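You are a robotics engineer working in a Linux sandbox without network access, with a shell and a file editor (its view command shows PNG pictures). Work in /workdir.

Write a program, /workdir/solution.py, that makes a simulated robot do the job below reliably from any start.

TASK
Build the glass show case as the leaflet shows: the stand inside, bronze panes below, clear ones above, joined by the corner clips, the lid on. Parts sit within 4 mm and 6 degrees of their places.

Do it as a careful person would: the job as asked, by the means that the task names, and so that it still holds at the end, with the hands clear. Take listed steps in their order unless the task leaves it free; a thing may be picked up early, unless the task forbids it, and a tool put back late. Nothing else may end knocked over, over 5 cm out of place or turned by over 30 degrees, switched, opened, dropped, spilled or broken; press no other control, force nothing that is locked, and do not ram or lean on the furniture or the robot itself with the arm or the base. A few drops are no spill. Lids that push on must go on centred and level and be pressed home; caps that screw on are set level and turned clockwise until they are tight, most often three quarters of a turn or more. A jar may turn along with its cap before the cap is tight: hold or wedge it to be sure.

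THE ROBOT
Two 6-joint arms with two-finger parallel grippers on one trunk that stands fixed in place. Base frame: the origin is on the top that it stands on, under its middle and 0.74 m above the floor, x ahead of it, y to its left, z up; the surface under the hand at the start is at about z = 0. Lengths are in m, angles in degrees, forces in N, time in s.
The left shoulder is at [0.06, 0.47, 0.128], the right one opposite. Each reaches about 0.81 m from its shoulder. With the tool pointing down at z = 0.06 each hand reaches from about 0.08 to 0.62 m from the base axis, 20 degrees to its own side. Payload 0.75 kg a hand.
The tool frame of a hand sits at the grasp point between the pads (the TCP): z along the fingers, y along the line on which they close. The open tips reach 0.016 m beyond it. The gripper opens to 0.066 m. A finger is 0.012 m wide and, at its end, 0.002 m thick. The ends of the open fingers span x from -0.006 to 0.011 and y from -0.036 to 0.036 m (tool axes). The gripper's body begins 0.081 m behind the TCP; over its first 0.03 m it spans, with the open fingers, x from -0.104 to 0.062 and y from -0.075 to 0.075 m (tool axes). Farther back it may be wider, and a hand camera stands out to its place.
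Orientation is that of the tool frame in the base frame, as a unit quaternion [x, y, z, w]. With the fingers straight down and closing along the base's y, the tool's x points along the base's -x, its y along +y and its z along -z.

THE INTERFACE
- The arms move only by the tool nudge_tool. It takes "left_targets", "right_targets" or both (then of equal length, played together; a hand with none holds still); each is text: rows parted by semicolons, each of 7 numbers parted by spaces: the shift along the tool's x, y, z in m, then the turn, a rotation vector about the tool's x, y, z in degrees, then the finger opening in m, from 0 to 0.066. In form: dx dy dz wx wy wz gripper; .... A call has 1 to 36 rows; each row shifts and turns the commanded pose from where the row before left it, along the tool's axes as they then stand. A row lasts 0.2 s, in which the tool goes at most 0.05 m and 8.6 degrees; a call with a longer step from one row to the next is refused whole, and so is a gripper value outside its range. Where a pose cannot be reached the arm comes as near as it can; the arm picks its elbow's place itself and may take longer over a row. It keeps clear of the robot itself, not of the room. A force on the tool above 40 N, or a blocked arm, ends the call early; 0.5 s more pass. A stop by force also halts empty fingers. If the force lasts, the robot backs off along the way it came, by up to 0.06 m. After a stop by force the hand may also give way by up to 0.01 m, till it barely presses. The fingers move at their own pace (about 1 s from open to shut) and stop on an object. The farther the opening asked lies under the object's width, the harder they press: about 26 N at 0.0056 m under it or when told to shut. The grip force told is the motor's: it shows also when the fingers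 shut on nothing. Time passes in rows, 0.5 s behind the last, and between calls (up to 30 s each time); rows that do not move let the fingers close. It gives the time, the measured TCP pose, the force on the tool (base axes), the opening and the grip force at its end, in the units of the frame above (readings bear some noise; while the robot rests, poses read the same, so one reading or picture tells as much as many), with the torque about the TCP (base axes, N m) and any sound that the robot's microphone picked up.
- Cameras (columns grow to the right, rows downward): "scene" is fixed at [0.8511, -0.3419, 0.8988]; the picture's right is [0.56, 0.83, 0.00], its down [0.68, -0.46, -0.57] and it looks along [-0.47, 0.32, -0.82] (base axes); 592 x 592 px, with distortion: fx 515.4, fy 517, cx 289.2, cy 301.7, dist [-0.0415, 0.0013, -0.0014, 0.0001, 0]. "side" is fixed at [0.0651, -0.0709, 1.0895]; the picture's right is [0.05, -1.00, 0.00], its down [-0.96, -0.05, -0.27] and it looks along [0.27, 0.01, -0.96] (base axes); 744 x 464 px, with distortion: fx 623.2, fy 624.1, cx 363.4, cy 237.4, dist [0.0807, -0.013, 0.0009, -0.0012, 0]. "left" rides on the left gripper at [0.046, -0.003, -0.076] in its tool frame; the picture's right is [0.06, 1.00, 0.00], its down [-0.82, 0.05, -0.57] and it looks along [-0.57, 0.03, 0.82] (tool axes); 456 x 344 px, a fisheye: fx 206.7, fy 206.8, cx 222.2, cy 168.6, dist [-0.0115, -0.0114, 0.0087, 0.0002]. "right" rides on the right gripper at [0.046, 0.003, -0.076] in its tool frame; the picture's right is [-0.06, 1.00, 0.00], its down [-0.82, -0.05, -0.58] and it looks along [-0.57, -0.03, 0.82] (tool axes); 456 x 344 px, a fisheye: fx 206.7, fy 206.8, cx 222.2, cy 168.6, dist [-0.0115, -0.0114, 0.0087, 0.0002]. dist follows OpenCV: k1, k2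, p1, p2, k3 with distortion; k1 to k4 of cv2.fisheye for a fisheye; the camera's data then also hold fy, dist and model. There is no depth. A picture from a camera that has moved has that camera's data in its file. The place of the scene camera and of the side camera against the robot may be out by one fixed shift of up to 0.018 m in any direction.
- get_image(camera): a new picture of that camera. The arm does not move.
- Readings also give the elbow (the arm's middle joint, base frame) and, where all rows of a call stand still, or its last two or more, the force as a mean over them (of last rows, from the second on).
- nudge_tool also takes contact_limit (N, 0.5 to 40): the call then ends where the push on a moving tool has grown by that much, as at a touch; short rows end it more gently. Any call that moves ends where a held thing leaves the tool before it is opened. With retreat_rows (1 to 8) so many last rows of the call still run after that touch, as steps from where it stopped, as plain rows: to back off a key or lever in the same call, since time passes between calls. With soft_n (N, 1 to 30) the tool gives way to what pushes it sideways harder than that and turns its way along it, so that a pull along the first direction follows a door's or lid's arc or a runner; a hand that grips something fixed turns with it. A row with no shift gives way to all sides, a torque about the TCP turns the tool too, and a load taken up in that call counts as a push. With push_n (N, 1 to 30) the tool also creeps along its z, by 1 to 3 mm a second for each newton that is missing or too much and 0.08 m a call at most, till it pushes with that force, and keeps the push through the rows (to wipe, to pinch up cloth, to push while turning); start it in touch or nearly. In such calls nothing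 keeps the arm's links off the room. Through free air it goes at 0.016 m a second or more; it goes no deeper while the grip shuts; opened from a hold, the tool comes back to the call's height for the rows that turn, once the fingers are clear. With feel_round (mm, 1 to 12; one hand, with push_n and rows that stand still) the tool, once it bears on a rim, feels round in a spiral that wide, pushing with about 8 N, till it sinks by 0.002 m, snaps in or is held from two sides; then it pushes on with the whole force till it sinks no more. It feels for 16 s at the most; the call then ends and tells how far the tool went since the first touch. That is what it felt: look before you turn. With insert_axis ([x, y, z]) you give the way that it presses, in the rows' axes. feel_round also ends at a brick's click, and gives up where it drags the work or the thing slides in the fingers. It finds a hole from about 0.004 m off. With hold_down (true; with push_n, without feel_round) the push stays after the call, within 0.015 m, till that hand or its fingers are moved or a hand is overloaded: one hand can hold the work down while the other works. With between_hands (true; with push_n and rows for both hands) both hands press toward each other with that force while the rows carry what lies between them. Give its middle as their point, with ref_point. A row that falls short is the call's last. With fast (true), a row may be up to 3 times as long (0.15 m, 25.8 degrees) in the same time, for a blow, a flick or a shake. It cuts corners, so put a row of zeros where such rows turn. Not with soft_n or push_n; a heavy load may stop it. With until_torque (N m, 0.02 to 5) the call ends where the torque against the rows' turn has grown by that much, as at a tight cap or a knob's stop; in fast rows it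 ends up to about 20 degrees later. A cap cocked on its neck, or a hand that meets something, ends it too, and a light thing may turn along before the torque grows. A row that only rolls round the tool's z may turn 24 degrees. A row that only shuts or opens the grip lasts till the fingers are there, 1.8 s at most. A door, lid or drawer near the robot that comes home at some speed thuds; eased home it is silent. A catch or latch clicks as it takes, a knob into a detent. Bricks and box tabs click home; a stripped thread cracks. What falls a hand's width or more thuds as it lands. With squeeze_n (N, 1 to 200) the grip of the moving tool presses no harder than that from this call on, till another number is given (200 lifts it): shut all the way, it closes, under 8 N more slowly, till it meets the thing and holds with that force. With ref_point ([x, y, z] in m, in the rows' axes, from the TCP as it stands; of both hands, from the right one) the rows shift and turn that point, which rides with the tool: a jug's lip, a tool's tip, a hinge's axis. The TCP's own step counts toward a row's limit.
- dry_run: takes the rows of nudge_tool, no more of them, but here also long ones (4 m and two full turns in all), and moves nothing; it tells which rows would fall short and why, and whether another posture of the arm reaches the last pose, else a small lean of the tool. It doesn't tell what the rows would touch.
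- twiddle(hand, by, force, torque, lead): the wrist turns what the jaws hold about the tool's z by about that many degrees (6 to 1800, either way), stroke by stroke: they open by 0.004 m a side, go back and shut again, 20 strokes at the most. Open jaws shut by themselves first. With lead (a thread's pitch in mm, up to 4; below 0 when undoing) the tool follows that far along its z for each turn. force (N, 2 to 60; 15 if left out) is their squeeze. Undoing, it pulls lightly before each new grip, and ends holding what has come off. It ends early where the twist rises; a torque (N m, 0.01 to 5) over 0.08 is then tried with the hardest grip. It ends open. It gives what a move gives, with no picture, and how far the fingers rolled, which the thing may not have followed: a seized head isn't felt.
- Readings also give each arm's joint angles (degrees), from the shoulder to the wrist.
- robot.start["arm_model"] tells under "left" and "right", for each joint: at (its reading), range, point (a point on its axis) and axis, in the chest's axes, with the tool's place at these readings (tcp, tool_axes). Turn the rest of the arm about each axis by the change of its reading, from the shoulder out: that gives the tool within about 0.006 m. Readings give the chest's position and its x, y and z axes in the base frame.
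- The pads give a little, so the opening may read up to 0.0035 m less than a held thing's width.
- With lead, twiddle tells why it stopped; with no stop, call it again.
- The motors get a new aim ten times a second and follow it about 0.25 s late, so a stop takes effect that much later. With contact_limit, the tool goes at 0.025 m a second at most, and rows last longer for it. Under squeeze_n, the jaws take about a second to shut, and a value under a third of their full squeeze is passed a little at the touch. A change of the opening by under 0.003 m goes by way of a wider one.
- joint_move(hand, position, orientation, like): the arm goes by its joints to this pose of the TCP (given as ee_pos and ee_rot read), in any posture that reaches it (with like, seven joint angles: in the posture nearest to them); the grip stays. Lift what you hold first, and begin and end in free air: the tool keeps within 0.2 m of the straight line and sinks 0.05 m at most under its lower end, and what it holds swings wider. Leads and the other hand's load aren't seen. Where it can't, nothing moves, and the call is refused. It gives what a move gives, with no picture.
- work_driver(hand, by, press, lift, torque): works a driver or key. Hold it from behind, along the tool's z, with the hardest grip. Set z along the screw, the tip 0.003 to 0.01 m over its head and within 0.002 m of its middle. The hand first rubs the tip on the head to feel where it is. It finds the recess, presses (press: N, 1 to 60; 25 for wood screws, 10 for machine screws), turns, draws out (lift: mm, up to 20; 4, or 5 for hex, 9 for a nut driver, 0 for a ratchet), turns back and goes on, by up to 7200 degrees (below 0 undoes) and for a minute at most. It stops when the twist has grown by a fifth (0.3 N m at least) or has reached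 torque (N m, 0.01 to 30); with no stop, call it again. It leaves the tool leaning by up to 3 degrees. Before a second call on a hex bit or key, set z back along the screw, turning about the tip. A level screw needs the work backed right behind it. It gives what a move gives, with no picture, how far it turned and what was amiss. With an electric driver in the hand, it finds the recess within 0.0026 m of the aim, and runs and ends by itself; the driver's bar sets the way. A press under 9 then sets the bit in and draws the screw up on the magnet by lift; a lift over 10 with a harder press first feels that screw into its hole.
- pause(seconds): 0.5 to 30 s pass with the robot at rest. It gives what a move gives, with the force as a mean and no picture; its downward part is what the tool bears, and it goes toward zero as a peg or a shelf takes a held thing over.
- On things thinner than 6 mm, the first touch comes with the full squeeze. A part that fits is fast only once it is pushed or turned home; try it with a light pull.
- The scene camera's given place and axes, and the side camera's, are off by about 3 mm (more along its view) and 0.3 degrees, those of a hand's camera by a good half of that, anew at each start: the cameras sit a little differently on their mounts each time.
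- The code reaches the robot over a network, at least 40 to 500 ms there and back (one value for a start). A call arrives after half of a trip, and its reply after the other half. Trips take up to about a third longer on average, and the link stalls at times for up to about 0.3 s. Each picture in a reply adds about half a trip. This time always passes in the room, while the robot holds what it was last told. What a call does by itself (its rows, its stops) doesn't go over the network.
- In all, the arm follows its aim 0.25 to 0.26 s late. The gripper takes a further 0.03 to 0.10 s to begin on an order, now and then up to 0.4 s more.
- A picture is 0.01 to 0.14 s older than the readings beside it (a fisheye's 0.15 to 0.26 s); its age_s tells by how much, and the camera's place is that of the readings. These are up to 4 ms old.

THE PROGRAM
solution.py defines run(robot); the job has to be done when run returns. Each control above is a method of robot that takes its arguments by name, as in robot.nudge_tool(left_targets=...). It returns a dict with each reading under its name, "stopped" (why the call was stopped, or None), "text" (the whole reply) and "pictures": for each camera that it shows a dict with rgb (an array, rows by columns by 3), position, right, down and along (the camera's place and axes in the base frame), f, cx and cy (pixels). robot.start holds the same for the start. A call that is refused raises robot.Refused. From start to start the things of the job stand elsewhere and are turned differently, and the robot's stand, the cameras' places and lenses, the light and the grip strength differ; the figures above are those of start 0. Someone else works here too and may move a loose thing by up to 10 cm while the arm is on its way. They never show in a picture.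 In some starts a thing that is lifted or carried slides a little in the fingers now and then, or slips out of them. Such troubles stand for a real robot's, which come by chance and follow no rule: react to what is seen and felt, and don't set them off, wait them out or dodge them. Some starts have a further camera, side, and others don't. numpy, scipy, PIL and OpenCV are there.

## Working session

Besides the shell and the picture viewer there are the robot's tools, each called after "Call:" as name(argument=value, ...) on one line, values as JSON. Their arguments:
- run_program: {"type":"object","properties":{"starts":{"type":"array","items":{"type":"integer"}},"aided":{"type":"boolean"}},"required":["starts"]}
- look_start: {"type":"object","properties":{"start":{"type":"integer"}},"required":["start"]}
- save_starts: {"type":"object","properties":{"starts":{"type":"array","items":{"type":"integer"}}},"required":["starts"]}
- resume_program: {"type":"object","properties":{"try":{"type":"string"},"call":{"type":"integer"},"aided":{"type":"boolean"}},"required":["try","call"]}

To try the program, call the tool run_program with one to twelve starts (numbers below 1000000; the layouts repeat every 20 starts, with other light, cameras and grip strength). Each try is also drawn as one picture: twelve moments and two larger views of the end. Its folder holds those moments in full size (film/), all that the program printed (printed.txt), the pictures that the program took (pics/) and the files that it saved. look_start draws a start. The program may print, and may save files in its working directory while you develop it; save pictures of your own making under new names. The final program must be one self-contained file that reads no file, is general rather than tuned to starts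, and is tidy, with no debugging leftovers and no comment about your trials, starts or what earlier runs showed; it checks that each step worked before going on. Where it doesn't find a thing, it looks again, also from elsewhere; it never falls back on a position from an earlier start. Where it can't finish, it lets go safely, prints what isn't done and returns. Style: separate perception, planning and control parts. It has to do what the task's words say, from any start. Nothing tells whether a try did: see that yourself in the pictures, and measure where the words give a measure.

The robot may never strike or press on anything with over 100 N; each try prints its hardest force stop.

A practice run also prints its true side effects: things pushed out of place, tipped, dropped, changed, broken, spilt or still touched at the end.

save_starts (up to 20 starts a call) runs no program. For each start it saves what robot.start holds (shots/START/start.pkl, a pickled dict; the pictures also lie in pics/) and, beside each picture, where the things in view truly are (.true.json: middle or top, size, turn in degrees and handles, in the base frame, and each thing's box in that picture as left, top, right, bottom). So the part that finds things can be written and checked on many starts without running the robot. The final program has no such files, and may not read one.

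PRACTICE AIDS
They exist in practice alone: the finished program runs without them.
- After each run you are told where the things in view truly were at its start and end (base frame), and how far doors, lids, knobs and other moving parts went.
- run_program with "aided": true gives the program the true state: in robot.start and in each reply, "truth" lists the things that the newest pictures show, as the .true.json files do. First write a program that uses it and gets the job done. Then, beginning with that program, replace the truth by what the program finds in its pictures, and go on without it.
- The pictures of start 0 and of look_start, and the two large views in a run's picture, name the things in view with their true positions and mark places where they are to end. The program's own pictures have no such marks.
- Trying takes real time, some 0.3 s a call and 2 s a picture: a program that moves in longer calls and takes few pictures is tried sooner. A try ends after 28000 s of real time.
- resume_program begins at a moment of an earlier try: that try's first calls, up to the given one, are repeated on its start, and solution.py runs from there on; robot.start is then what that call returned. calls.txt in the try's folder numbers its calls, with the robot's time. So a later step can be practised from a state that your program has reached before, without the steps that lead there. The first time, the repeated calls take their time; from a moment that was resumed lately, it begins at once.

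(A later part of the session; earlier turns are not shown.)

```bash
cd /workdir; cat src/50_world.py src/60_planning.py
```

```text
# ======================================================================================
# Perception: what is where
# ======================================================================================

class Trouble(Exception):
    """A step could not be done as planned."""


class Part:
    """One piece of the case. It is racked, lies about, is held, or is built in and then has a place."""

    def __init__(self, shape, pose, racked=False):
        self.shape, self.pose, self.racked = shape, pose, racked
        self.place = None

    def body(self):
        return self.shape.body.at(self.pose)

    def rest(self):
        """The index of the rest that is nearest to how it lies."""
        ups = np.array([[(rest @ twin)[2, :3] for twin in self.shape.twins] for rest in self.shape.rests])
        return (ups @ self.pose[2, :3]).max(1).argmax()


class World:
    def __init__(self, base):
        self.base = base
        self.parts = [Part(shape, pose, racked=True) for shape, pose in RACK_SLOTS]
        self.unexplored = [box((-300, 400), (-700, 700), (0, 75))]

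    def obstacles(self, without=()):
        parts = [part.body() for part in self.parts if part not in without]
        return union([BENCH.body, TRUNK.at(self.base)] + parts + self.unexplored)

    def hiders(self, without=()):
        parts = [part.shape.solid.at(part.pose) for part in self.parts if part.shape.opaque and part not in without]
        return union([BENCH.hiders, TRUNK.at(self.base)] + parts)

    def spare(self, shape):
        return [part for part in self.parts if part.shape is shape and part.place is None]

    def built(self):
        return [part for part in self.parts if part.place is not None]

    def open_places(self, shape):
        taken = [part.place[:3, 3] for part in self.built() if part.shape is shape]
        return [place for place in shape.places if all(np.abs(place[:3, 3] - other).max() > MM for other in taken)]

    def bearers(self, shape, place):
        """The built-in parts that a part goes into or onto at this place, each with the key that meets it."""
        return [(part, key) for key in apply(place, shape.keys) for part in self.built() if part.shape is not shape
                and shape.body.at(place).gaps(part.shape.body.at(part.place)).min() < 2 * MM
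                and part.shape.body.at(part.place).hides(key, key[None] + MM * EZ, 3 * MM)[0]]

    def seat_for(self, shape, place):
        """The place, moved along with the parts that bear it as they now stand."""
        rows, misses = [np.diag(1 / mm_deg(5, 5, 5, 0.3, 0.3, 1.5))], [np.zeros(6)]
        for part, key in self.bearers(shape, place):
            weights = part.shape.binds[:, None] * part.place[:3, :3].T / (0.5 * MM)
            rows.append(weights @ swing([key - place[:3, 3]])[0])
            misses.append(weights @ (apply(part.pose @ inverse(part.place), key) - key))
        return nudged(place, np.linalg.lstsq(np.concatenate(rows), np.concatenate(misses), rcond=None)[0])


def find_base(view):
    """The robot's base frame within the case frame, from where the tan board lies on the green table; or None."""
    cell, half = 0.004, 0.48
    x, y = np.meshgrid(np.arange(-0.45, 1.15, cell), np.arange(-0.85, 0.85, cell), indexing="ij")
    pixels = view.project(np.stack([x, y, np.full(x.shape, BOARD_TOP)], -1), view.read_pose)
    tan, green = (np.linalg.norm(tints(view.colours(pixels)) - tint, axis=-1) < 0.19 for tint in (TAN, GREEN))
    evidence = ((tan * 1.0 - green) * view.inside(pixels)).astype(np.float32)
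    grid = np.stack(np.meshgrid(*[np.arange(-half, half, cell)] * 2, [0.0], indexing="ij"), -1)[:, :, 0]
    matches = []
    for yaw in np.arange(-44, 45, 2) * DEG:
        u, v, _ = np.moveaxis(grid @ rot(EZ, yaw), -1, 0)
        outside = np.maximum(np.abs(u - 0.03) - 0.165, np.abs(v) - 0.42)
        felt = np.maximum(np.abs(u), np.abs(v)) < 0.055
        template = ((outside < 0) * 1.0 - (outside >= 0) * (outside < 0.04) - 2.0 * felt).astype(np.float32)
        _, score, _, (column, row) = cv2.minMaxLoc(cv2.matchTemplate(evidence, template, cv2.TM_CCORR))
        matches.append((score / np.abs(template).sum(), x[row, 0] + half, y[0, column] + half, yaw))
    _, case_x, case_y, yaw = max(matches)
    base = inverse(shift(case_x, case_y, 0) @ turn(EZ, yaw))
    spread = np.r_[np.full(3, 12 * MM), 0.4 * DEG, 0.4 * DEG, 1.2 * DEG]
    fit = Fit(lambda x: [(view, motion(x * spread) @ base @ view.read_pose, BENCH, np.eye(4))], 6,
              lambda x: BENCH.hiders, (20, 6, 3), 3000)
    view.pose = motion(fit.x * spread) @ base @ view.read_pose
    step = fit.x * spread * (1, 1, 0, 0, 0, 1)
    return motion(step) @ base if fit.support()[0] > 0.3 else None


class Sight:
    """Takes pictures, works out where each was taken from, and measures parts in them."""

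    VIEW_NOISE = mm_deg(0.5, 0.5, 0.5, 0.1, 0.1, 0.1)
    SEAT_NOISE = mm_deg(0.2, 0.2, 0.2, 0.03, 0.03, 0.03)

    def __init__(self, robot, world, hands):
        self.robot, self.world, self.hands = robot, world, hands

    def look(self, hand):
        """A picture from a hand's camera. If the bench is recognised in it, that also calibrates the arm."""
        view = View(self.robot.get_image(camera=hand.side)["pictures"][hand.side])
        if hand.part is None and hand.width > 0.02:
            self.find_seat(hand, view)
        model, view.hand = hand.model, hand
        view.pose, view.spread, gain = model.expect(lambda x: model.camera(hand.joints, x), self.VIEW_NOISE)
        others = [other.outline() for other in self.hands if other is not hand]
        view.blockers = union([hand.in_own_sight(hand.width)] + [body.at(inverse(view.pose)) for body in others])
        landmarks = [(BENCH, np.eye(4))] + [(part.shape, part.pose) for part in self.world.parts if part.racked]
        hiders = self.world.hiders()
        doubt = view.doubt(view.spread, 0.2)
        fit = Fit(lambda x: [(view, view.pose @ motion(view.spread @ x), *mark) for mark in landmarks], 6,
                  lambda x: hiders, (int(min(2 * doubt, 50)), 9, 3) if doubt > 6 else (7, 3), 20000 if doubt > 6 else 600)
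        support, count = fit.support()
        view.located = support > (0.45 if doubt > 6 else 0.35) and count > (100 if doubt > 6 else 15)
        if view.located:
            view.pose = view.pose @ motion(view.spread @ fit.x)
            view.spread = view.spread @ np.linalg.cholesky(fit.covariance)
            model.learn(gain, fit)
            hand.carry()
        return view

    def find_seat(self, hand, view):
        model, shape = hand.model, Fingers(hand.width)
        seat, spread, gain = model.expect(model.seat, self.SEAT_NOISE)
        fit = Fit(lambda x: [(view, seat @ motion(spread @ x), shape, np.eye(4))], 6, lambda x: None,
                  (14, 4) if np.abs(spread).max() > 1.2 * MM else (4,), 600)
        if fit.support()[0] > 0.6:
            model.learn(gain, fit)

    def measure(self, views, guesses, reach=9):
        """Fits parts to pictures. guesses: for each part a pose, and its spread along the part's own axes.

        Gives for each part its pose, the share of its edges that were found, and their number.
        """
        parts = list(guesses)
        still = self.world.hiders(parts)
        riders = {view.hand.part: index for index, view in enumerate(views) if view.hand is not None}

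        def poses(x):
            steps = x.reshape(-1, 6)
            cameras = [view.pose @ motion(view.spread @ step) for view, step in zip(views, steps)]
            found = [pose @ motion(spread @ step) for (pose, spread), step in zip(guesses.values(), steps[len(views):])]
            return cameras, [cameras[riders[part]] @ inverse(views[riders[part]].pose) @ pose if part in riders else pose
                             for part, pose in zip(parts, found)]

        def layout(x):
            cameras, found = poses(x)
            return [(view, camera, part.shape, pose)
                    for part, pose in zip(parts, found) for view, camera in zip(views, cameras)]

        def hiders(x):
            return union([still] + [part.shape.solid.at(pose) for part, pose in zip(parts, poses(x)[1]) if part.shape.opaque])

        fit = Fit(layout, 6 * (len(views) + len(parts)), hiders, (reach, 5, 3) if reach > 9 else (reach, 3), 300 * reach)
        return {part: Finding(pose, *fit.support(index * len(views) + np.arange(len(views))))
                for index, (part, pose) in enumerate(zip(parts, poses(fit.x)[1]))}


Finding = collections.namedtuple("Finding", "pose support count")


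def spread_about(pose, pivot, sigmas):
    """The spread of a part's pose, in its own axes, from independent shifts and turns along a pivot's axes."""
    relative = inverse(pose) @ pivot
    rotation = relative[:3, :3]
    return np.block([[rotation, np.cross(relative[:3, 3], rotation.T).T], [np.zeros((3, 3)), rotation]]) * sigmas


# ======================================================================================
# Planning: postures and routes
# ======================================================================================

JOINT_TRAVEL = np.array([0.45, 0.45, 0.35, 0.2, 0.25, 0.12])
EASY_LOW, EASY_HIGH = np.radians([-150, -95, 27, -160, 16, -166]), np.radians([150, 65, 165, 160, 119, 166])


def posture(hand, tool):
    """The joints for a tool pose, if they keep clear of the arm's limits and singularities; else None."""
    joints = hand.model.solve(tool)
    return joints if joints is not None and (joints > EASY_LOW).all() and (joints < EASY_HIGH).all() else None


def travel(one, other):
    return np.linalg.norm((one - other) * JOINT_TRAVEL, axis=-1)


class Room:
    """The free space for one hand, at one finger opening and with one load, among fixed obstacles."""

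    MARGIN = 16 * MM
    ALLOWANCE = np.array([0, 4, 0, 4, 4, 4, 4, 4, 6, 6, 6]) * MM

    def __init__(self, hand, obstacles, width, load=None):
        self.hand, self.obstacles, self.width, self.load = hand, obstacles, width, load

    def gaps(self, joints):
        """The distances of the arm's and the load's pieces from the obstacles and from the arm itself."""
        links = self.hand.model.links(joints)
        limbs = union([TURRET.at(links[0])] + [limb.at(links[index]) for index, limb in LIMBS])
        gaps = [outline(links, self.width).gaps(self.obstacles) - self.ALLOWANCE[:, None], FRONT.at(links[6]).gaps(limbs) + 12 * MM]
        if self.load is not None:
            gaps.append(self.load.at(links[6]).gaps(union([self.obstacles, limbs])))
        return np.concatenate([gap.ravel() for gap in gaps])

    def clearance(self, joints):
        return self.gaps(joints).min()

    def route(self, start, goal):
        """Joint waypoints from start to goal, by way of a lazily checked road map; None if there is no way."""
        ends = np.minimum(self.gaps(start), self.gaps(goal))
        needed = np.minimum(self.MARGIN, ends - 0.25 * np.abs(ends) - 0.5 * MM)
        downs = np.array([self.hand.arm.tool(joints)[2, :3] for joints in (start, goal)])
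        sway = np.arccos(np.clip(downs[0] @ downs[1], -1, 1)) + 50 * DEG

        def free(joints):
            down = self.hand.arm.tool(joints)[2, :3]
            steady = self.load is None or np.arccos(np.clip(downs @ down, -1, 1)).sum() < sway
            return steady and (self.gaps(joints) > needed).all()

        def passable(one, other):
            count = int(travel(one, other) / 0.012) + 2
            shares = sorted(range(1, count), key=lambda k: -(k & -k))
            return all(free(one + (other - one) * share / count) for share in shares)

        if passable(start, goal):
            return [goal]
        nodes = np.array([start, goal] + [joints for joints in self.waypoints(start, goal) if free(joints)])
        lengths = travel(nodes[:, None], nodes) + 0.05
        checked = np.zeros(lengths.shape, bool)
        while True:
            before = dijkstra(lengths, indices=1, return_predecessors=True)[1]
            if before[0] < 0:
                return None
            path = [0]
            while path[-1] != 1:
                path.append(before[path[-1]])
            for one, other in zip(path, path[1:]):
                if not checked[one, other] and not passable(nodes[one], nodes[other]):
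                    lengths[one, other] = lengths[other, one] = 0
                    break
                checked[one, other] = checked[other, one] = True
            else:
                return list(nodes[path[1:]])

    def waypoints(self, start, goal):
        """Postures above and nearer to the shoulder than those on the direct way."""
        model = self.hand.model
        shoulder = apply(model.base(), self.hand.arm.shoulder)
        for share in (0, 1, 0.5, 0.25, 0.75):
            tool = model.tool(start + share * (goal - start))
            inward = unit((shoulder - tool[:3, 3]) * (1, 1, 0))
            for rise, pull in itertools.product((0, 0.04, 0.09, 0.15, 0.23), (0, 0.06, 0.14, 0.24)):
                joints = posture(self.hand, shift(*(rise * EZ + pull * inward)) @ tool)
                if joints is not None and rise + pull > 0:
                    yield joints


def tool_looking(eye, target, roll):
    """The tool pose whose camera lies at eye and sees the target just beyond the fingertips."""
    along = unit(target - eye)
    side = unit(np.cross(along, EZ + 0.01 * EX))
    rotation = np.c_[np.cross(side, along), side, along] @ rot(EZ, roll) @ rot(EY, 17 * DEG)
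    return frame(rotation, eye) @ shift(-0.0465, 0, 0.0764)


def vantages(hand, room, target, distances, elevations, turns=16):
    """Free postures from which the hand's camera looks at the target, each with the effort of going there."""
    for distance, elevation, k in itertools.product(distances, elevations, range(turns)):
        eye = target + distance * rot(EZ, 2 * np.pi * k / turns) @ rot(EY, -elevation * DEG) @ EX
        postures = (posture(hand, tool_looking(eye, target, roll * DEG)) for roll in (0, 90, 180, 270))
        efforts = [(travel(joints, hand.joints) + 0.12 * awkwardness(joints), joints) for joints in postures if joints is not None]
        yield from itertools.islice((way for way in cheapest_first(efforts) if room.clearance(way[1]) > room.MARGIN), 1)


def cheapest_first(ways):
    return sorted(ways, key=lambda way: way[0])
```

```bash
cd /workdir; cat src/65_choices.py src/70_control.py
```

```text
def awkwardness(joints):
    """How near a posture is to a stretched elbow and to the wrist's limits, where the arm is least exact."""
    elbow, twist, pitch, roll = np.degrees(joints[2:])
    excess = [(60 - elbow) / 20, (pitch - 103) / 15, (35 - pitch) / 15, (abs(roll) - 145) / 20, (abs(twist) - 120) / 30]
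    return (np.maximum(excess, 0) ** 2).sum()


def watching(hand, room, hiders, points, doubts):
    """Postures from which the hand's camera best tells where some points lie, the best first.

    doubts: for each part that bears on the points its shape, its pose and the information that there is on the pose.
    """
    def cost(effort, joints):
        camera, variance = hand.model.camera(joints), 0
        for shape, pose, known in doubts:
            near = points[np.argsort(np.linalg.norm(points - shape.body.at(pose).points.mean(0), axis=1))]
            levers = swing(apply(inverse(pose), near if shape is doubts[0][0] else near[:1]))
            covariance = np.linalg.inv(known + hand.lens.information(camera, shape, pose, hiders))
            variance += np.einsum("nij,jk,nik,i->n", levers, covariance, levers, (1, 1, 0.3)).mean()
        return np.log(variance) + 0.4 * effort

    ways = vantages(hand, room, points.mean(0), (0.16, 0.2, 0.25, 0.31), (12, 25, 38, 52, 68))
    return [joints for _, joints in cheapest_first((cost(effort, joints), joints) for effort, joints in ways)]


Transfer = collections.namedtuple("Transfer", "cost hand part grip goal final")


def headroom(part_top, tool, width):
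    """How far the hand must rise for its fingertips to clear a height."""
    return part_top + 14 * MM - apply(tool, fingers(round(width / MM)).points)[:, 2].min()


def ground(body):
    """The height of what lies under a body: the board or the table; None if it is on the board's edge."""
    points = body.points[:, :2]
    low, high = BENCH.RIM.min(0)[:2], BENCH.RIM.max(0)[:2]
    if (points > low + 8 * MM).all() and (points < high - 8 * MM).all():
        return BOARD_TOP
    return 0.0 if ((points.max(0) < low - 12 * MM) | (points.min(0) > high + 12 * MM)).any() else None


class Planner:
    """Chooses the hand, the grip and the goal for moving one part."""

    def __init__(self, world, hands, part):
        self.world, self.hands, self.part, self.shape = world, hands, part, part.shape
        self.obstacles = world.obstacles([part])
        self.known = {}

    def strain(self, hand, grip, pose, carried=0.0):
        """The cost of reaching down to a part in this pose, and of holding it this much higher; inf if it cannot be."""
        tool, opening = pose @ grip.tool, min(WIDE_OPEN, grip.width + self.shape.play)
        key = (hand.side, grip.width, carried, (tool.round(4) + 0).tobytes())
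            self.known[key] = np.inf
            low = posture(hand, tool) if tool[2, 2] < -0.3 and abs(tool[2, 1]) < 0.2 else None
            if low is not None:
                rise = max(carried, headroom(apply(pose, self.shape.body.points)[:, 2].max(), tool, opening))
                high = posture(hand, raised(tool, rise))
                room = Room(hand, self.obstacles, opening)
                clearance = -1 if high is None else min(room.clearance(low), room.clearance(high))
                if clearance > 2 * MM:
                    lean = np.arccos(min(1, -tool[2, 2]))
                    self.known[key] = awkwardness(low) + (4 * MM / clearance) ** 2 + 0.7 * lean ** 2 + 0.2 * awkwardness(high)

    def holds(self, pose):
        """The ways in which a part in this pose can be taken."""
        ways = [(self.strain(hand, grip, pose), hand, grip) for hand in self.hands for grip in self.shape.grips]
        return cheapest_first(way for way in ways if way[0] < np.inf)

    def best(self, holds, goals, final):
        best = Transfer(np.inf, None, self.part, None, None, final)
        for cost, hand, grip in holds:
            if cost < best.cost:
                for goal in goals:
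                    total = 0.6 * cost + self.strain(hand, grip, goal, self.shape.depth + 26 * MM if final else 0.0)
                    if total < best.cost:
                        best = Transfer(total, hand, self.part, grip, goal, final)
        return best

    def direct(self, places, pose=None):
        """The best way straight to one of the places."""
        holds = self.holds(self.part.pose if pose is None else pose)
        return self.best(holds, [place @ twin for place in places for twin in self.shape.twins], True)

    def free_spots(self):
        """Where the part could be set down for a new grip, the roomiest first."""
        radius = np.linalg.norm(self.shape.body.at(self.shape.rests[-1]).points[:, :2], axis=1).max() / MM
        others = union([BENCH.racks, BENCH.plinth, BENCH.leaflet, BENCH.walls, TRUNK.at(self.world.base)]
                       + [part.body() for part in self.world.parts if part is not self.part])
        shoulders = np.array([apply(hand.model.base(), hand.arm.shoulder)[:2] for hand in self.hands])
        spots = []
        for x, y in corners(np.arange(-0.1, 0.33, 0.02), np.arange(-0.56, 0.57, 0.02)):
            reach = np.linalg.norm(shoulders - (x, y), axis=1).min()
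            way = np.linalg.norm(self.part.pose[:2, 3] - (x, y))
            if 0.22 < reach < 0.42 and way < 0.45:
                column = cylinder(radius, 0, 60, 8).at(shift(x, y, 0))
                height, room = ground(column), column.gaps(others).min()
                if height is not None and room > 20 * MM:
                    spots.append((abs(reach - 0.3) + 0.1 * way - 2 * min(room, 0.07), x, y, height))
        chosen = []
        for _, *spot in sorted(spots):
            if all(np.linalg.norm(np.subtract(spot, other)) > 0.07 for other in chosen):
                chosen.append(spot)
        return chosen[:4]

    def regrip(self, places):
        """A way to set the part down so that it can then be built in, or at least lies more nearly right."""
        holds, now = self.holds(self.part.pose), self.part.rest()
        best = Transfer(np.inf, None, self.part, None, None, False)
        for spot in self.free_spots():
            for index, rest in enumerate(self.shape.rests[:now + 1]):
                for yaw in np.arange(0, 360, 30) * DEG:
                    pose = shift(*spot) @ turn(EZ, yaw) @ rest
                    twins = [pose @ twin for twin in self.shape.twins if abs((pose @ twin)[2, 1] * pose[2, 1]) < 9]
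                    first = self.best(holds[:40], twins, False)
                    if first.cost < best.cost:
                        after = min(self.direct(places, pose).cost, 8 + 4 * index if index < now else np.inf)
                        if first.cost + after < best.cost:
                            best = first._replace(cost=first.cost + after)
            if best.cost < 5:
                break
        return best


def choose(world, hands, shape):
    """The next transfer of a part of this shape."""
    planners, places = [Planner(world, hands, part) for part in world.spare(shape)], world.open_places(shape)
    ways = [[planner.direct([place]) for place in places] for planner in planners]
    costs = np.minimum([[way.cost for way in row] for row in ways], 20)
    pairs = list(zip(*linear_sum_assignment(costs)))
    row, column = min(pairs, key=lambda pair: (costs[pair] > 10, pair[1] if isinstance(shape, Pane) else costs[pair]))
    if costs[row, column] < 10 or not shape.rests:
        return ways[row][column]
    return min(ways[row][column], planners[row].regrip([places[column]]), key=lambda way: way.cost)


# ======================================================================================
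# Control
# ======================================================================================

class Hand:
    """One arm with its gripper: sends it along joint paths, making up for sag and friction."""

    SHOULDER, ELBOW, LIGHT = 1, 2, [0, 3, 4, 5]
    FRICTION = np.radians([0.12, 1.1, 0.38, 0.07, 0.07, 0.12])
    SAG = np.radians([0, 0.16, 0.13, 0.5, 0.2, 0.5])
    RUN_UP = np.radians([0.42, 0, 0, 0.3, 0.3, 1.3])

    def __init__(self, robot, side, base, hands):
        self.robot, self.side, self.hands = robot, side, hands
        self.arm = Arm(side, robot.start)
        self.model = Calibration(self.arm, base)
        self.part = self.hold = self.grip = None
        self.read(robot.start)
        self.aim, self.opening = self.joints, WIDE_OPEN
        self.heading, self.bias, self.friction = np.zeros(6), np.zeros(6), self.FRICTION
        self.trim = self.FRICTION.copy()
        self.lens = View(robot.start["pictures"][side])
        self.lens.blockers = self.in_own_sight(WIDE_OPEN)

    def read(self, reply):
        self.joints, self.width = self.arm.read(reply), reply[self.side + "_width"]
        self.carry()

    def carry(self):
        if self.part is not None:
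            self.part.pose = self.tool() @ self.hold

    def tool(self):
        return self.model.tool(self.joints)

    def outline(self, joints=None):
        links = self.model.links(self.joints if joints is None else joints)
        return union([outline(links, self.width), TURRET.at(links[0])])

    def in_own_sight(self, width):
        """The parts of the hand that its camera sees, in the camera's frame."""
        return union([fingers(round(width / MM)), RAIL]).at(inverse(self.model.seat()))

    def grasp(self, part, grip, pose):
        """Notes that a part, at about this pose, is in the hand; the pads let it only slide and turn between them."""
        pad, actual = grip.tool @ shift(*PAD), inverse(pose) @ self.tool() @ shift(*PAD)
        if part.shape.round_grip:
            pad = turn(EZ, np.arctan2(actual[1, 1], actual[0, 1]) - np.arctan2(pad[1, 1], pad[0, 1])) @ pad
        slip = motion_of(inverse(pad) @ actual) * (1, 0, 1, 0, 1, 0)
        self.part, self.grip, self.hold = part, grip, inverse(pad @ motion(slip) @ shift(*-PAD))
        self.carry()

    def aim_for(self, joints, heading=0):
        """What the motors must be told for the joints to stop at these angles when they come with this heading."""
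        return joints - self.SAG * self.arm.weight(joints) + self.bias + heading * self.friction

    def take_reply(self, reply):
        for hand in self.hands:
            hand.read(reply)

    def synchronise(self):
        """Sets the commanded pose, which the rows build on, to a known one where the hand stands."""
        aim = self.aim_for(self.joints)
        pose = self.arm.tool(aim)
        like = np.insert(np.degrees(aim * self.arm.signs), 2, 0)
        self.take_reply(self.robot.joint_move(hand=self.side, position=pose[:3, 3].tolist(), like=like.tolist(),
                                              orientation=Rotation.from_matrix(pose[:3, :3]).as_quat().tolist()))
        self.aim, self.heading = aim, np.zeros(6)

    def send(self, aims):
        """Plays one row for each aim."""
        for first in range(0, len(aims), 36):
            poses = [self.arm.tool(aim) for aim in [self.aim] + aims[first:first + 36]]
            steps = [motion_of(inverse(one) @ other) / np.repeat([1, DEG], 3) for one, other in zip(poses, poses[1:])]
            rows = "; ".join(" ".join(f"{value:.7f}" for value in [*step, self.opening]) for step in steps)
            reply = self.robot.nudge_tool(**{self.side + "_targets": rows})
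            self.aim = aims[first:first + 36][-1]
            self.take_reply(reply)
            if reply["stopped"] or "out of reach" in reply["text"]:
                self.synchronise()
                raise Trouble(f"the {self.side} arm: {reply['stopped'] or 'out of reach'}")

    def play(self, path, free):
        """Goes through postures, one for each row; in free air it learns how far the joints fall short."""
        aims, run = [], np.zeros(6)
        for before, joints in zip([self.joints] + path, path):
            step = joints - before
            run = step + run * (run * step >= 0)
            self.heading = np.clip(self.heading + step / (0.06 * DEG), -1, 1)
            aims += [self.aim_for(each, self.heading) for each in ((joints,) if aims else (before, joints))]
        self.send(aims + aims[-1:])
        if free:
            short = np.clip(path[-1] - self.joints, -0.6 * DEG, 0.6 * DEG) * (np.abs(run) > DEG)
            self.bias = self.bias + 0.35 * short
            self.friction = np.clip(self.friction + 0.2 * short * self.heading, 0.4 * self.FRICTION, 1.6 * self.FRICTION)

    def follow(self, waypoints):
        """Goes through joint waypoints in free air, easing in and out at each."""
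        path = [self.joints]
        for waypoint in waypoints:
            path += self.leg(path[-1], waypoint)
        self.play(path[1:], True)

    def leg(self, start, end):
        """Rows between two postures that keep well within what a row may move."""
        count = 1
        while True:
            shares = np.linspace(0, 1, count + 1)
            shares = shares - 0.6 * np.sin(2 * np.pi * shares) / (2 * np.pi) * min(1, 6 / count)
            path = [start + share * (end - start) for share in shares]
            poses = [self.arm.tool(joints) for joints in path]
            steps = np.array([offset(one, other) for one, other in zip(poses, poses[1:])])
            excess = (np.linalg.norm(steps.reshape(-1, 2, 3), axis=2) / (0.036, 7.5 * DEG)).max()
            if excess <= 1:
                return path[1:]
            count = max(count + 1, int(count * excess))

    def glide(self, tools, pace=4 * MM, free=False):
        """Goes in straight lines through tool poses."""
        path = []
        for before, tool in zip([self.tool()] + tools, tools):
            step = offset(before, tool)
            count = int(max(np.linalg.norm(step[:3]), 0.1 * np.linalg.norm(step[3:])) / pace) + 1
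            path += [self.model.solve(nudged(before, step * share / count)) for share in range(1, count + 1)]
        if any(joints is None for joints in path):
            raise Trouble(f"the {self.side} arm cannot reach that far")
        self.play(path, free)

    def misses(self, tool, points, joints=None):
        """How far points of the tool frame are from where they would be at a tool pose."""
        return apply(tool, points) - apply(self.model.tool(self.joints if joints is None else joints), points)

    def nearest(self, tool, points):
        """The joints that bring points of the tool frame nearest to their goals while the elbow stays as it is."""
        joints, moving = self.joints.copy(), np.arange(6) != self.ELBOW
        weights = 1 / (np.array([0.15, 0.15, 0.6]) * MM * np.sqrt(len(points)))
        for _ in range(3):
            jacobian = np.kron(np.eye(2), self.model.base()[:3, :3]) @ self.arm.jacobian(joints)[:, moving]
            rows = weights[:, None] * swing(points @ tool[:3, :3].T) @ jacobian
            wanted = np.r_[(self.misses(tool, points, joints) * weights).ravel(), offset(self.model.tool(joints), tool)[3:] / DEG]
            joints[moving] += np.linalg.lstsq(np.r_[rows.reshape(-1, 5), jacobian[3:] / DEG], wanted, rcond=None)[0]
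        return joints

    def line_up(self, tool, points, tolerance=0.35 * MM):
        """Sets the wrist and waist so that a stroke of the shoulder alone takes the points to their goals.

        Shoulder and elbow have much friction and rest meanwhile; the other joints always come from the same side.
        """
        for attempt in range(4):
            goal = self.nearest(tool, points)
            stroked = np.where(np.arange(6) == self.SHOULDER, goal, self.joints)
            if attempt and np.abs(self.misses(self.model.tool(goal), points, stroked)[:, :2]).max() < tolerance:
                return
            aim = self.aim_for(self.joints)
            aim[self.LIGHT] = (goal - self.SAG * self.arm.weight(self.joints) + self.trim)[self.LIGHT]
            self.send([aim - self.RUN_UP] * 2 + [aim] * 2)
            self.heading = np.sign(self.RUN_UP)
            self.trim[self.LIGHT] += 0.7 * np.clip(goal - self.joints, -0.4 * DEG, 0.4 * DEG)[self.LIGHT]

    def stroke(self, height, point):
        """Lowers a point of the tool frame to a height with the shoulder alone."""
        turn_only = np.eye(6)[self.SHOULDER]
        now, lower = (apply(self.model.tool(self.joints + step * turn_only), point)[2] for step in (0, DEG))
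        angle = (height - now) / (lower - now) * DEG
        taken_up = self.aim + turn_only * (self.aim_for(self.joints, 1) - self.aim)
        self.send([taken_up + share * angle * turn_only for share in (0, 0.3, 0.6, 0.85, 1, 1)])
        self.heading[self.SHOULDER] = 1

    def set_opening(self, opening, rows=1):
        self.opening = float(np.clip(opening, 0, WIDE_OPEN))
        self.send([self.aim] * rows)
```

```bash
cd /workdir; cat src/80_job.py; cat dev/hooks.py dev/logger.py dev/truthparts.py dev/x3.py dev/lib.py
```

```text
# ======================================================================================
# The job
# ======================================================================================

class Builder:
    IN_HAND = mm_deg(2, 0.6, 2, 1.5, 3, 1)
    HOVER = 7 * MM
    LYING = mm_deg(3, 3, 0.5, 0.5, 0.5, 5)

    def __init__(self, robot):
        base = find_base(View(robot.start["pictures"]["scene"]))
        self.world, self.hands = World(base), []
        self.hands += [Hand(robot, side, base, self.hands) for side in SIDES]
        self.sight = Sight(robot, self.world, self.hands)

    def other(self, hand):
        return self.hands[1 - self.hands.index(hand)]

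    def obstacles(self, hand):
        return union([self.world.obstacles([hand.part]), self.other(hand).outline()])

    def room(self, hand):
        load = None if hand.part is None else hand.part.shape.body.at(hand.hold)
        return Room(hand, self.obstacles(hand), max(hand.width, hand.opening), load)

    def go(self, hand, choices):
        """Takes the arm to the first of some postures to which there is a way."""
        room = self.room(hand)
        for joints in itertools.islice((joints for joints in choices if joints is not None), 6):
            route = room.route(hand.joints, joints)
            if route is not None:
                return hand.follow(route)
        raise Trouble(f"no free way for the {hand.side} arm")

    def park(self, hand):
        side = 1 if hand.side == "left" else -1
        parked = np.radians([-5 * side, -35, 125, 0, 80, 0])
        if travel(hand.joints, parked) > 0.02:
            self.go(hand, [parked])

    def view_from_above(self, hand, target, distances=(0.25, 0.3), elevations=(55, 70, 85)):
        ways = vantages(hand, self.room(hand), target, distances, elevations, 12)
        self.go(hand, [joints for _, joints in cheapest_first(ways)])
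        return self.sight.look(hand)

    def explore(self):
        for hand in self.hands:
            hand.synchronise()
            self.sight.look(hand)
        views = []
        for hand, side, spots in zip(self.hands, (1, -1), ([(0.02, 0.12), (0.2, 0.3), (0.02, 0.4)], [(0.02, -0.1), (0.05, -0.36)])):
            self.park(self.other(hand))
            for x, y in spots:
                views.append(self.view_from_above(hand, np.array([x, y, 0.03])))
        self.world.parts += find_parts(self, views)
        self.world.unexplored = []

    def fetch(self, transfer):
        hand, part, grip = transfer.hand, transfer.part, transfer.grip
        self.park(self.other(hand))
        hand.opening = min(WIDE_OPEN, grip.width + part.shape.play)
        rise = headroom(part.body().points[:, 2].max(), part.pose @ grip.tool, hand.opening)
        self.go(hand, [posture(hand, raised(part.pose @ grip.tool, rise))])
        view = self.sight.look(hand)
        pivot = frame(None, part.body().points.mean(0))
        spread = np.diag(part.shape.slack) if part.racked else spread_about(part.pose, pivot, self.LYING)
        found = self.sight.measure([view], {part: (part.pose, spread)}, 14)[part]
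        if found.support < 0.25:
            raise Trouble(f"the {part.shape.name} is not where it was")
        part.pose = found.pose
        tool = part.pose @ grip.tool
        hand.glide([raised(tool, rise - 8 * MM), tool], 6 * MM, True)
        if np.linalg.norm(hand.misses(tool, PAD)) > 2.5 * MM:
            hand.glide([tool], free=True)
        hand.set_opening(0, 2)
        if not -4.5 * MM < hand.width - grip.width < 2 * MM or hand.width < MM:
            raise Trouble(f"the fingers missed the {part.shape.name}")
        part.racked = False
        hand.grasp(part, grip, part.pose)
        hand.glide([raised(hand.tool(), 32 * MM)], 7 * MM, True)

    def guesses(self, hand, place):
        """Where the held part and those that will bear it are taken to be, and how surely."""
        part = hand.part
        guesses = {part: (part.pose, spread_about(part.pose, hand.tool() @ shift(*PAD), self.IN_HAND))}
        guesses.update({each: (each.place, np.diag(each.shape.slack)) for each, _ in self.world.bearers(part.shape, place)})
        return guesses

    def watch(self, hand, pose):
        """Brings the other hand's camera to where it best sees the held part come to a pose."""
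        watcher, part, camera = self.other(hand), hand.part, hand.model.camera(hand.joints)
        opaque = [part.shape.solid.at(part.pose)] if part.shape.opaque else []
        hiders = union([self.world.hiders([part]), fingers(round(hand.width / MM)).at(hand.tool())] + opaque)
        doubts = [(each.shape, at, np.linalg.inv(spread @ spread.T) + 0.3 * hand.lens.information(camera, each.shape, at, hiders))
                  for each, (at, spread) in self.guesses(hand, pose).items()]
        low = hand.model.solve(pose @ inverse(hand.hold))
        room = Room(watcher, union([self.obstacles(watcher), hand.outline(low)]), WIDE_OPEN)
        watcher.opening = WIDE_OPEN
        mouth = apply(raised(pose, part.shape.depth), part.shape.keys)
        self.go(watcher, watching(watcher, room, union([hiders, hand.outline()]), mouth, doubts))

    def survey(self, hand, place):
        """Measures the held part and its bearers with both hands' cameras; gives the pose in which it will sit."""
        part = hand.part
        views = [self.sight.look(each) for each in (hand, self.other(hand))]
        hand.grasp(part, hand.grip, part.pose)
        guesses = self.guesses(hand, place)
        guesses[part] = (views[0].pose @ inverse(hand.model.seat()) @ hand.hold, guesses[part][1])
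        for each, found in self.sight.measure(views, guesses, 16).items():
            each.pose = found.pose
        hand.hold = inverse(hand.tool()) @ part.pose
        return self.world.seat_for(part.shape, place)

    def line_up(self, hand, place, seat, entry):
        """Brings the held part over its opening, ready for the stroke; gives its seat as last seen."""
        for _ in range(3):
            tool, keys = seat @ entry.touch @ inverse(hand.hold), apply(hand.hold, hand.part.shape.keys)
            far = np.abs(hand.misses(raised(tool, self.HOVER), keys)).max() > 3 * MM
            if far:
                hand.glide([raised(tool, self.HOVER)], free=True)
            hand.line_up(tool, keys)
            if not far:
                break
            seat = self.survey(hand, place)
        return seat

    def enter(self, hand, place, seat, entry):
        """Takes the held part into its opening and presses it home; tells whether it sits."""
        part, shape = hand.part, hand.part.shape

        def height():
            return (apply(inverse(seat) @ part.pose, shape.keys) - shape.keys)[:, 2].max()

        middle = shape.keys.mean(0)
        hand.stroke(apply(seat @ entry.touch, middle)[2] - entry.dip, apply(hand.hold, middle))
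        if entry.path:
            hand.glide([seat @ pose @ inverse(hand.hold) for pose in entry.path], 3 * MM)
        if height() > shape.depth - 4 * MM:
            return False
        hand.glide([raised(seat, -2.5 * MM) @ inverse(hand.hold)], 3 * MM)
        seat = self.survey(hand, place)
        return height() < 2 * MM

    def insert(self, hand, place):
        shape = hand.part.shape
        hover = raised(place @ shape.entry(0).touch, self.HOVER + 2 * MM) @ inverse(hand.hold)
        self.go(hand, [posture(hand, raised(hover, 20 * MM))])
        hand.glide([hover], 6 * MM, True)
        self.watch(hand, place)
        for attempt in range(6):
            entry = shape.entry(attempt)
            seat = self.line_up(hand, place, self.survey(hand, place), entry)
            if self.enter(hand, place, seat, entry):
                hand.part.place = place
                return
            clear = raised(seat, shape.depth + self.HOVER) @ inverse(hand.hold)
            hand.glide([raised(hand.tool(), clear[2, 3] - hand.tool()[2, 3] + 4 * MM),
                        raised(seat @ shape.entry(attempt + 1).touch, self.HOVER) @ inverse(hand.hold)], free=True)
        raise Trouble(f"the {shape.name} would not go in")

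    def set_down(self, hand, pose):
        self.go(hand, [posture(hand, raised(pose @ inverse(hand.hold), 30 * MM))])
        self.watch(hand, pose)
        self.survey(hand, pose)
        hand.glide([raised(pose @ inverse(hand.hold), height * MM) for height in (6, -1.5)], 5 * MM)

    def let_go(self, hand):
        part, hand.part = hand.part, None
        hand.set_opening(hand.width + 2 * MM + part.shape.play, 1)
        rise = headroom(part.body().points[:, 2].max(), hand.tool(), hand.opening)
        hand.glide([raised(hand.tool(), rise)], 7 * MM, True)
        view = self.sight.look(self.other(hand))
        if part.place is not None:
            part.pose = self.sight.measure([view], {part: (part.pose, np.diag(2 * part.shape.slack))})[part].pose

    def add(self, shape):
        transfer = choose(self.world, self.hands, shape)
        if transfer.hand is None:
            raise Trouble(f"no way to move the {shape.name}")
        self.fetch(transfer)
        (self.insert if transfer.final else self.set_down)(transfer.hand, transfer.goal)
        self.let_go(transfer.hand)

    def build(self):
        for shape in BUILD_ORDER:
            while self.world.open_places(shape):
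                self.add(shape)
        for hand in self.hands:
            self.park(hand)


def run(robot):
    builder = Builder(robot)
    builder.explore()
    builder.build()
import pickle, io, time, traceback, sys, base64, zlib
np.set_printoptions(precision=2, suppress=True, linewidth=200)
U6 = mm_deg(1, 1, 1, 1, 1, 1)
class _P(pickle.Pickler):
    def persistent_id(s, o):
        if isinstance(o, type) and globals().get(o.__name__) is o: return ('g', o.__name__)
        if isinstance(o, Shape): return ('g', [k for k in ('STAND', 'BRONZE', 'CLIP', 'CLEAR', 'LID') if globals()[k] is o][0])
        if o is globals().get('ROBOT', 0): return ('g', 'ROBOT')
        if isinstance(o, np.ndarray) and o.ndim == 3 and o.size > 100000: return ('none',)
class _U(pickle.Unpickler):
    def persistent_load(s, p): return globals()[p[1]] if p[0] == 'g' else None
def freeze(o):
    f = io.BytesIO(); _P(f, 4).dump(o); return zlib.compress(f.getvalue(), 1)
def thaw(b): return _U(io.BytesIO(zlib.decompress(b))).load()
def wrap(cls, name, before=None, after=None):
    old = getattr(cls, name)
    def new(s, *a, **k):
        if before: before(s, *a)
        r = old(s, *a, **k)
        if after: after(s, r, *a)
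        return r
    setattr(cls, name, new)
def _pack(r):
    r = dict(r)
    if r.get('pictures'):
        r['pictures'] = {c: dict(p, rgb=cv2.imencode('.png', np.asarray(p['rgb']))[1]) for c, p in r['pictures'].items()}
    return r
class Logged:
    def __init__(s, robot):
        s._r = robot; s.start = robot.start; s.Refused = robot.Refused; s.log = [('start', {}, _pack(robot.start), 0)]; s.truth = robot.start.get('truth') or []
        s.snaps = []; s.lines = []; s.t0 = time.time()
    def __getattr__(s, name):
        def call(**kw):
            t = time.time(); r = getattr(s._r, name)(**kw); s.log.append((name, kw, _pack(r), time.time() - t))
            if r.get('truth'): s.truth = r['truth']
            return r
        return call
    def save(s):
        pickle.dump(s.log, open('log.pkl', 'wb')); pickle.dump(s.snaps, open('snaps.pkl', 'wb')); open('trace.txt', 'w').write('\n'.join(s.lines) + '\n')
def say(*a, loud=False):
    line = '%d ' % (len(ROBOT.log) - 1) + ' '.join(str(x) for x in a); ROBOT.lines.append(line)
    if loud: print(line)
def snap(tag, *o): ROBOT.snaps.append((tag, len(ROBOT.log) - 1, freeze(o)))
def r1(v): return ' '.join('%.1f' % x for x in np.ravel(v))
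def _looked(s, v, hand):
    v.index = len(ROBOT.log) - 1
    if not v.located: say('  unlocated', hand.side)
def _measured(s, r, views, guesses, *a):
    for p, f in r.items():
        ref = guesses[p][0]
        say('   meas', p.shape.name, 'sup %.2f n %d' % (f.support, f.count), 'd', r1(motion_of(inverse(ref) @ f.pose) / U6))
def _surveyed(s, seat, hand, place):
    p = hand.part
    say('  survey keys', ' | '.join(r1(k) for k in (apply(inverse(seat) @ p.pose, p.shape.keys) - p.shape.keys) / MM), 'rot', r1(motion_of(inverse(seat) @ p.pose)[3:] / DEG), 'seat', r1(offset(place, seat) / U6), 'w %.1f' % (hand.width / MM))
def _fetch(s, t):
    tool = t.part.pose @ t.grip.tool
    say('FETCH', t.part.shape.name, t.hand.side, 'from', r1(t.part.pose[:3, 3] / MM), 'rest', t.part.rest() if t.part.shape.rests else '-', 'to', r1(t.goal[:3, 3] / MM), 'final' if t.final else 'regrip', 'cost %.1f' % t.cost, 'lean %.0f' % np.degrees(np.arccos(-tool[2, 2].clip(-1, 1))), 't %.0f' % (time.time() - ROBOT.t0))
wrap(Sight, 'look', lambda s, *a: snap('look', s, *a), _looked)
wrap(Sight, 'measure', lambda s, *a: snap('measure', s, *a), _measured)
wrap(Builder, 'survey', None, _surveyed)
wrap(Builder, 'fetch', _fetch)
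for _n in ('add', 'insert', 'let_go'): wrap(Builder, _n, (lambda n: lambda s, *a: (snap(n, s, *a), say(n) if n != 'add' else 0))(_n))
def _lined(s, r, tool, pts):
    g = s.nearest(tool, pts); st = np.where(np.arange(6) == 1, g, s.joints)
    say('   lined', ' | '.join(r1(m) for m in s.misses(tool, pts, st)[:2] / MM), 'rot', r1(offset(s.model.tool(st), tool)[3:] / DEG), 'trim', s.trim / DEG)
wrap(Hand, 'line_up', None, _lined)
wrap(Hand, 'play', None, lambda s, r, path, free: say('   moved', s.side[0], len(path), 'off', r1(offset(s.model.tool(path[-1]), s.tool()) / U6), '' if free else 'contact'))
wrap(Hand, 'stroke', None, lambda s, r, h, p: say('   stroked, above aim by %.1f' % ((apply(s.tool(), p)[2] - h) / MM), 'at', r1(apply(s.tool(), p) / MM)))
wrap(Builder, 'enter', lambda s, *a: snap('enter', s, *a), lambda s, r, *a: say('  ENTERED' if r else '  FAILED'))
wrap(Builder, 'watch', None, lambda s, r, h, pose: say('  watcher at', r1((s.other(h).model.camera(s.other(h).joints)[:3, 3] - pose[:3, 3]) / MM)))
_ti = Trouble.__init__
def _tinit(s, *a):
    _ti(s, *a)
    if 'ROBOT' in globals(): say('TROUBLE', *a, loud=True)
Trouble.__init__ = _tinit
_run = run
def run(robot):
    global ROBOT
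    ROBOT = r = Logged(robot); t = time.time()
    try: _run(r)
    except Exception: traceback.print_exc(file=sys.stdout, limit=-4)
    finally:
        r.save(); print('calls', len(r.log) - 1, 'real %.0f in calls %.0f' % (time.time() - t, sum(l[3] for l in r.log)))
def parts_from(things, base):
    out = {}
    for t in things:
        c = np.array(t['centre']);c[:2] = apply(base, c)[:2];yaw = t['yaw'] * DEG
        if t['name'] == 'corner clip': p = Part(CLIP, shift(*c) @ turn(EZ, yaw + np.pi) @ shift(-.009, -.009, 0))
        elif t['name'] == 'display stand': p = Part(STAND, shift(*c) @ shift(0, 0, -.034))
        elif t['name'] == 'case lid': p = Part(LID, shift(*c) @ turn(EZ, yaw) @ shift(0, 0, -.0215))
        else: continue
        out[tuple(c.round(2))] = p
    return list(out.values())
def find_parts(builder, views):
    things = [t for l in ROBOT.log for t in (l[2].get('truth') or [])]
    pl = [t for t in things if t['name'] == 'case plinth'][0]['centre']
    return parts_from(things, shift(-pl[0], -pl[1], 0))
def run(robot):
    B=Builder(robot);B.explore()
    for shape in (STAND,BRONZE,BRONZE,BRONZE,BRONZE,CLIP): B.add(shape)
import os; os.environ["OMP_NUM_THREADS"]="1"; os.environ["OPENBLAS_NUM_THREADS"]="1"
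import glob,pickle,time,sys
for f in sorted(glob.glob('/workdir/src/*.py')): exec(compile(open(f).read(),f,'exec'))
exec(open('/workdir/dev/hooks.py').read())
def save(name,imgs,cols=2):
    h=max(i.shape[0] for i in imgs);w=max(i.shape[1] for i in imgs);rows=(len(imgs)+cols-1)//cols
    W=np.zeros((rows*h,cols*w,3),np.uint8)
    for k,i in enumerate(imgs): W[k//cols*h:k//cols*h+i.shape[0],k%cols*w:k%cols*w+i.shape[1]]=i
    cv2.imwrite(name,W[...,::-1])
def show(view,fit=None,scale=2,gamma=.7,crop=None,pts=None):
    img=cv2.resize((255*(view.rgb/255)**gamma).astype(np.uint8),None,fx=scale,fy=scale,interpolation=cv2.INTER_CUBIC)
    def dot(u,col):
        u=(u+.5)*scale-.5
        if np.abs(u).max()<5000: cv2.circle(img,(int(u[0]*16),int(u[1]*16)),14 if scale>1.5 else 9,col,-1,cv2.LINE_AA,4)
    if fit is not None:
        k=0
        for p in fit.probes:
            n=len(p.points)
            if p.view is view:
                mv=(fit.offsets-fit.misses)[k:k+n,0]; hit=(fit.strengths*np.exp(-.5*(fit.misses/.9)**2))[k:k+n].max(1,initial=0)
                for u,h in zip(p.pixels+mv[:,None]*p.normals,hit): dot(u,(0,80,255) if h>.4 else (255,0,0))
            k+=n
    if pts is not None:
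        for u in view.project(pts): dot(u,(255,0,255))
    if crop is not None:
        x0,y0,x1,y1=[int(c*scale) for c in crop]; img=img[max(y0,0):y1,max(x0,0):x1]
    return img
def tool_of(r,h): return frame(Rotation.from_quat(r[h+'_ee_rot']).as_matrix(),r[h+'_ee_pos'])

def load(run):
    if not isinstance(run,str): run=sorted(glob.glob('/workdir/runs/%03d_*'%run))[0]
    L=pickle.load(open(run+'/log.pkl','rb'))
    for n,k,r,t in L:
        for p in (r.get('pictures') or {}).values(): p['rgb']=cv2.imdecode(p['rgb'],-1)
    return L
def rectify(v,T,us,vs,step,grid,gamma=.5):
    a,b=np.meshgrid(np.arange(*us,step),np.arange(*vs,step));u=v.project(apply(T,np.stack([a,b,a*0],-1)*MM))
    im=(255*(v.colours(u,v.rgb)/255)**gamma*v.inside(u,0)[...,None]).astype(np.uint8)
    for g in range(-2000,2000,grid):
        if us[0]<=g<us[1]: c=int((g-us[0])/step);im[::4,c]=(255,0,0);cv2.putText(im,str(g),(c+1,10),0,.35,(255,0,0))
        if vs[0]<=g<vs[1]: c=int((g-vs[0])/step);im[c,::4]=(255,0,0);cv2.putText(im,str(g),(0,c-1),0,.35,(255,0,0))
    return im

import json
def rundir(run): return sorted(glob.glob('/workdir/runs/%03d_*'%run))[0] if not isinstance(run,str) else run
def snaps(run): return pickle.load(open(rundir(run)+'/snaps.pkl','rb'))
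class Replay:
    def __init__(s,L,i=0): s.L,s.i,s.start=L,i,L[0][2]
    def get_image(s,camera):
        s.i+=1;assert s.L[s.i][0]=='get_image',s.L[s.i][0];return s.L[s.i][2]
def refill(v,L):
    w=View(L[v.index][2]['pictures'][L[v.index][1]['camera']]);v.rgb,v.smooth=w.rgb,w.smooth;return v
FITS=[]
wrap(Fit,'__init__',None,lambda s,*a:(FITS.append(s),FITS.__delitem__(slice(0,-20))))
def start_of(n): return pickle.load(open(f'/workdir/shots/{n}/start.pkl','rb'))
def truth_of(n): return [t for f in glob.glob(f'/workdir/shots/{n}/pics/*.true.json') for t in json.load(open(f))['things']]
```

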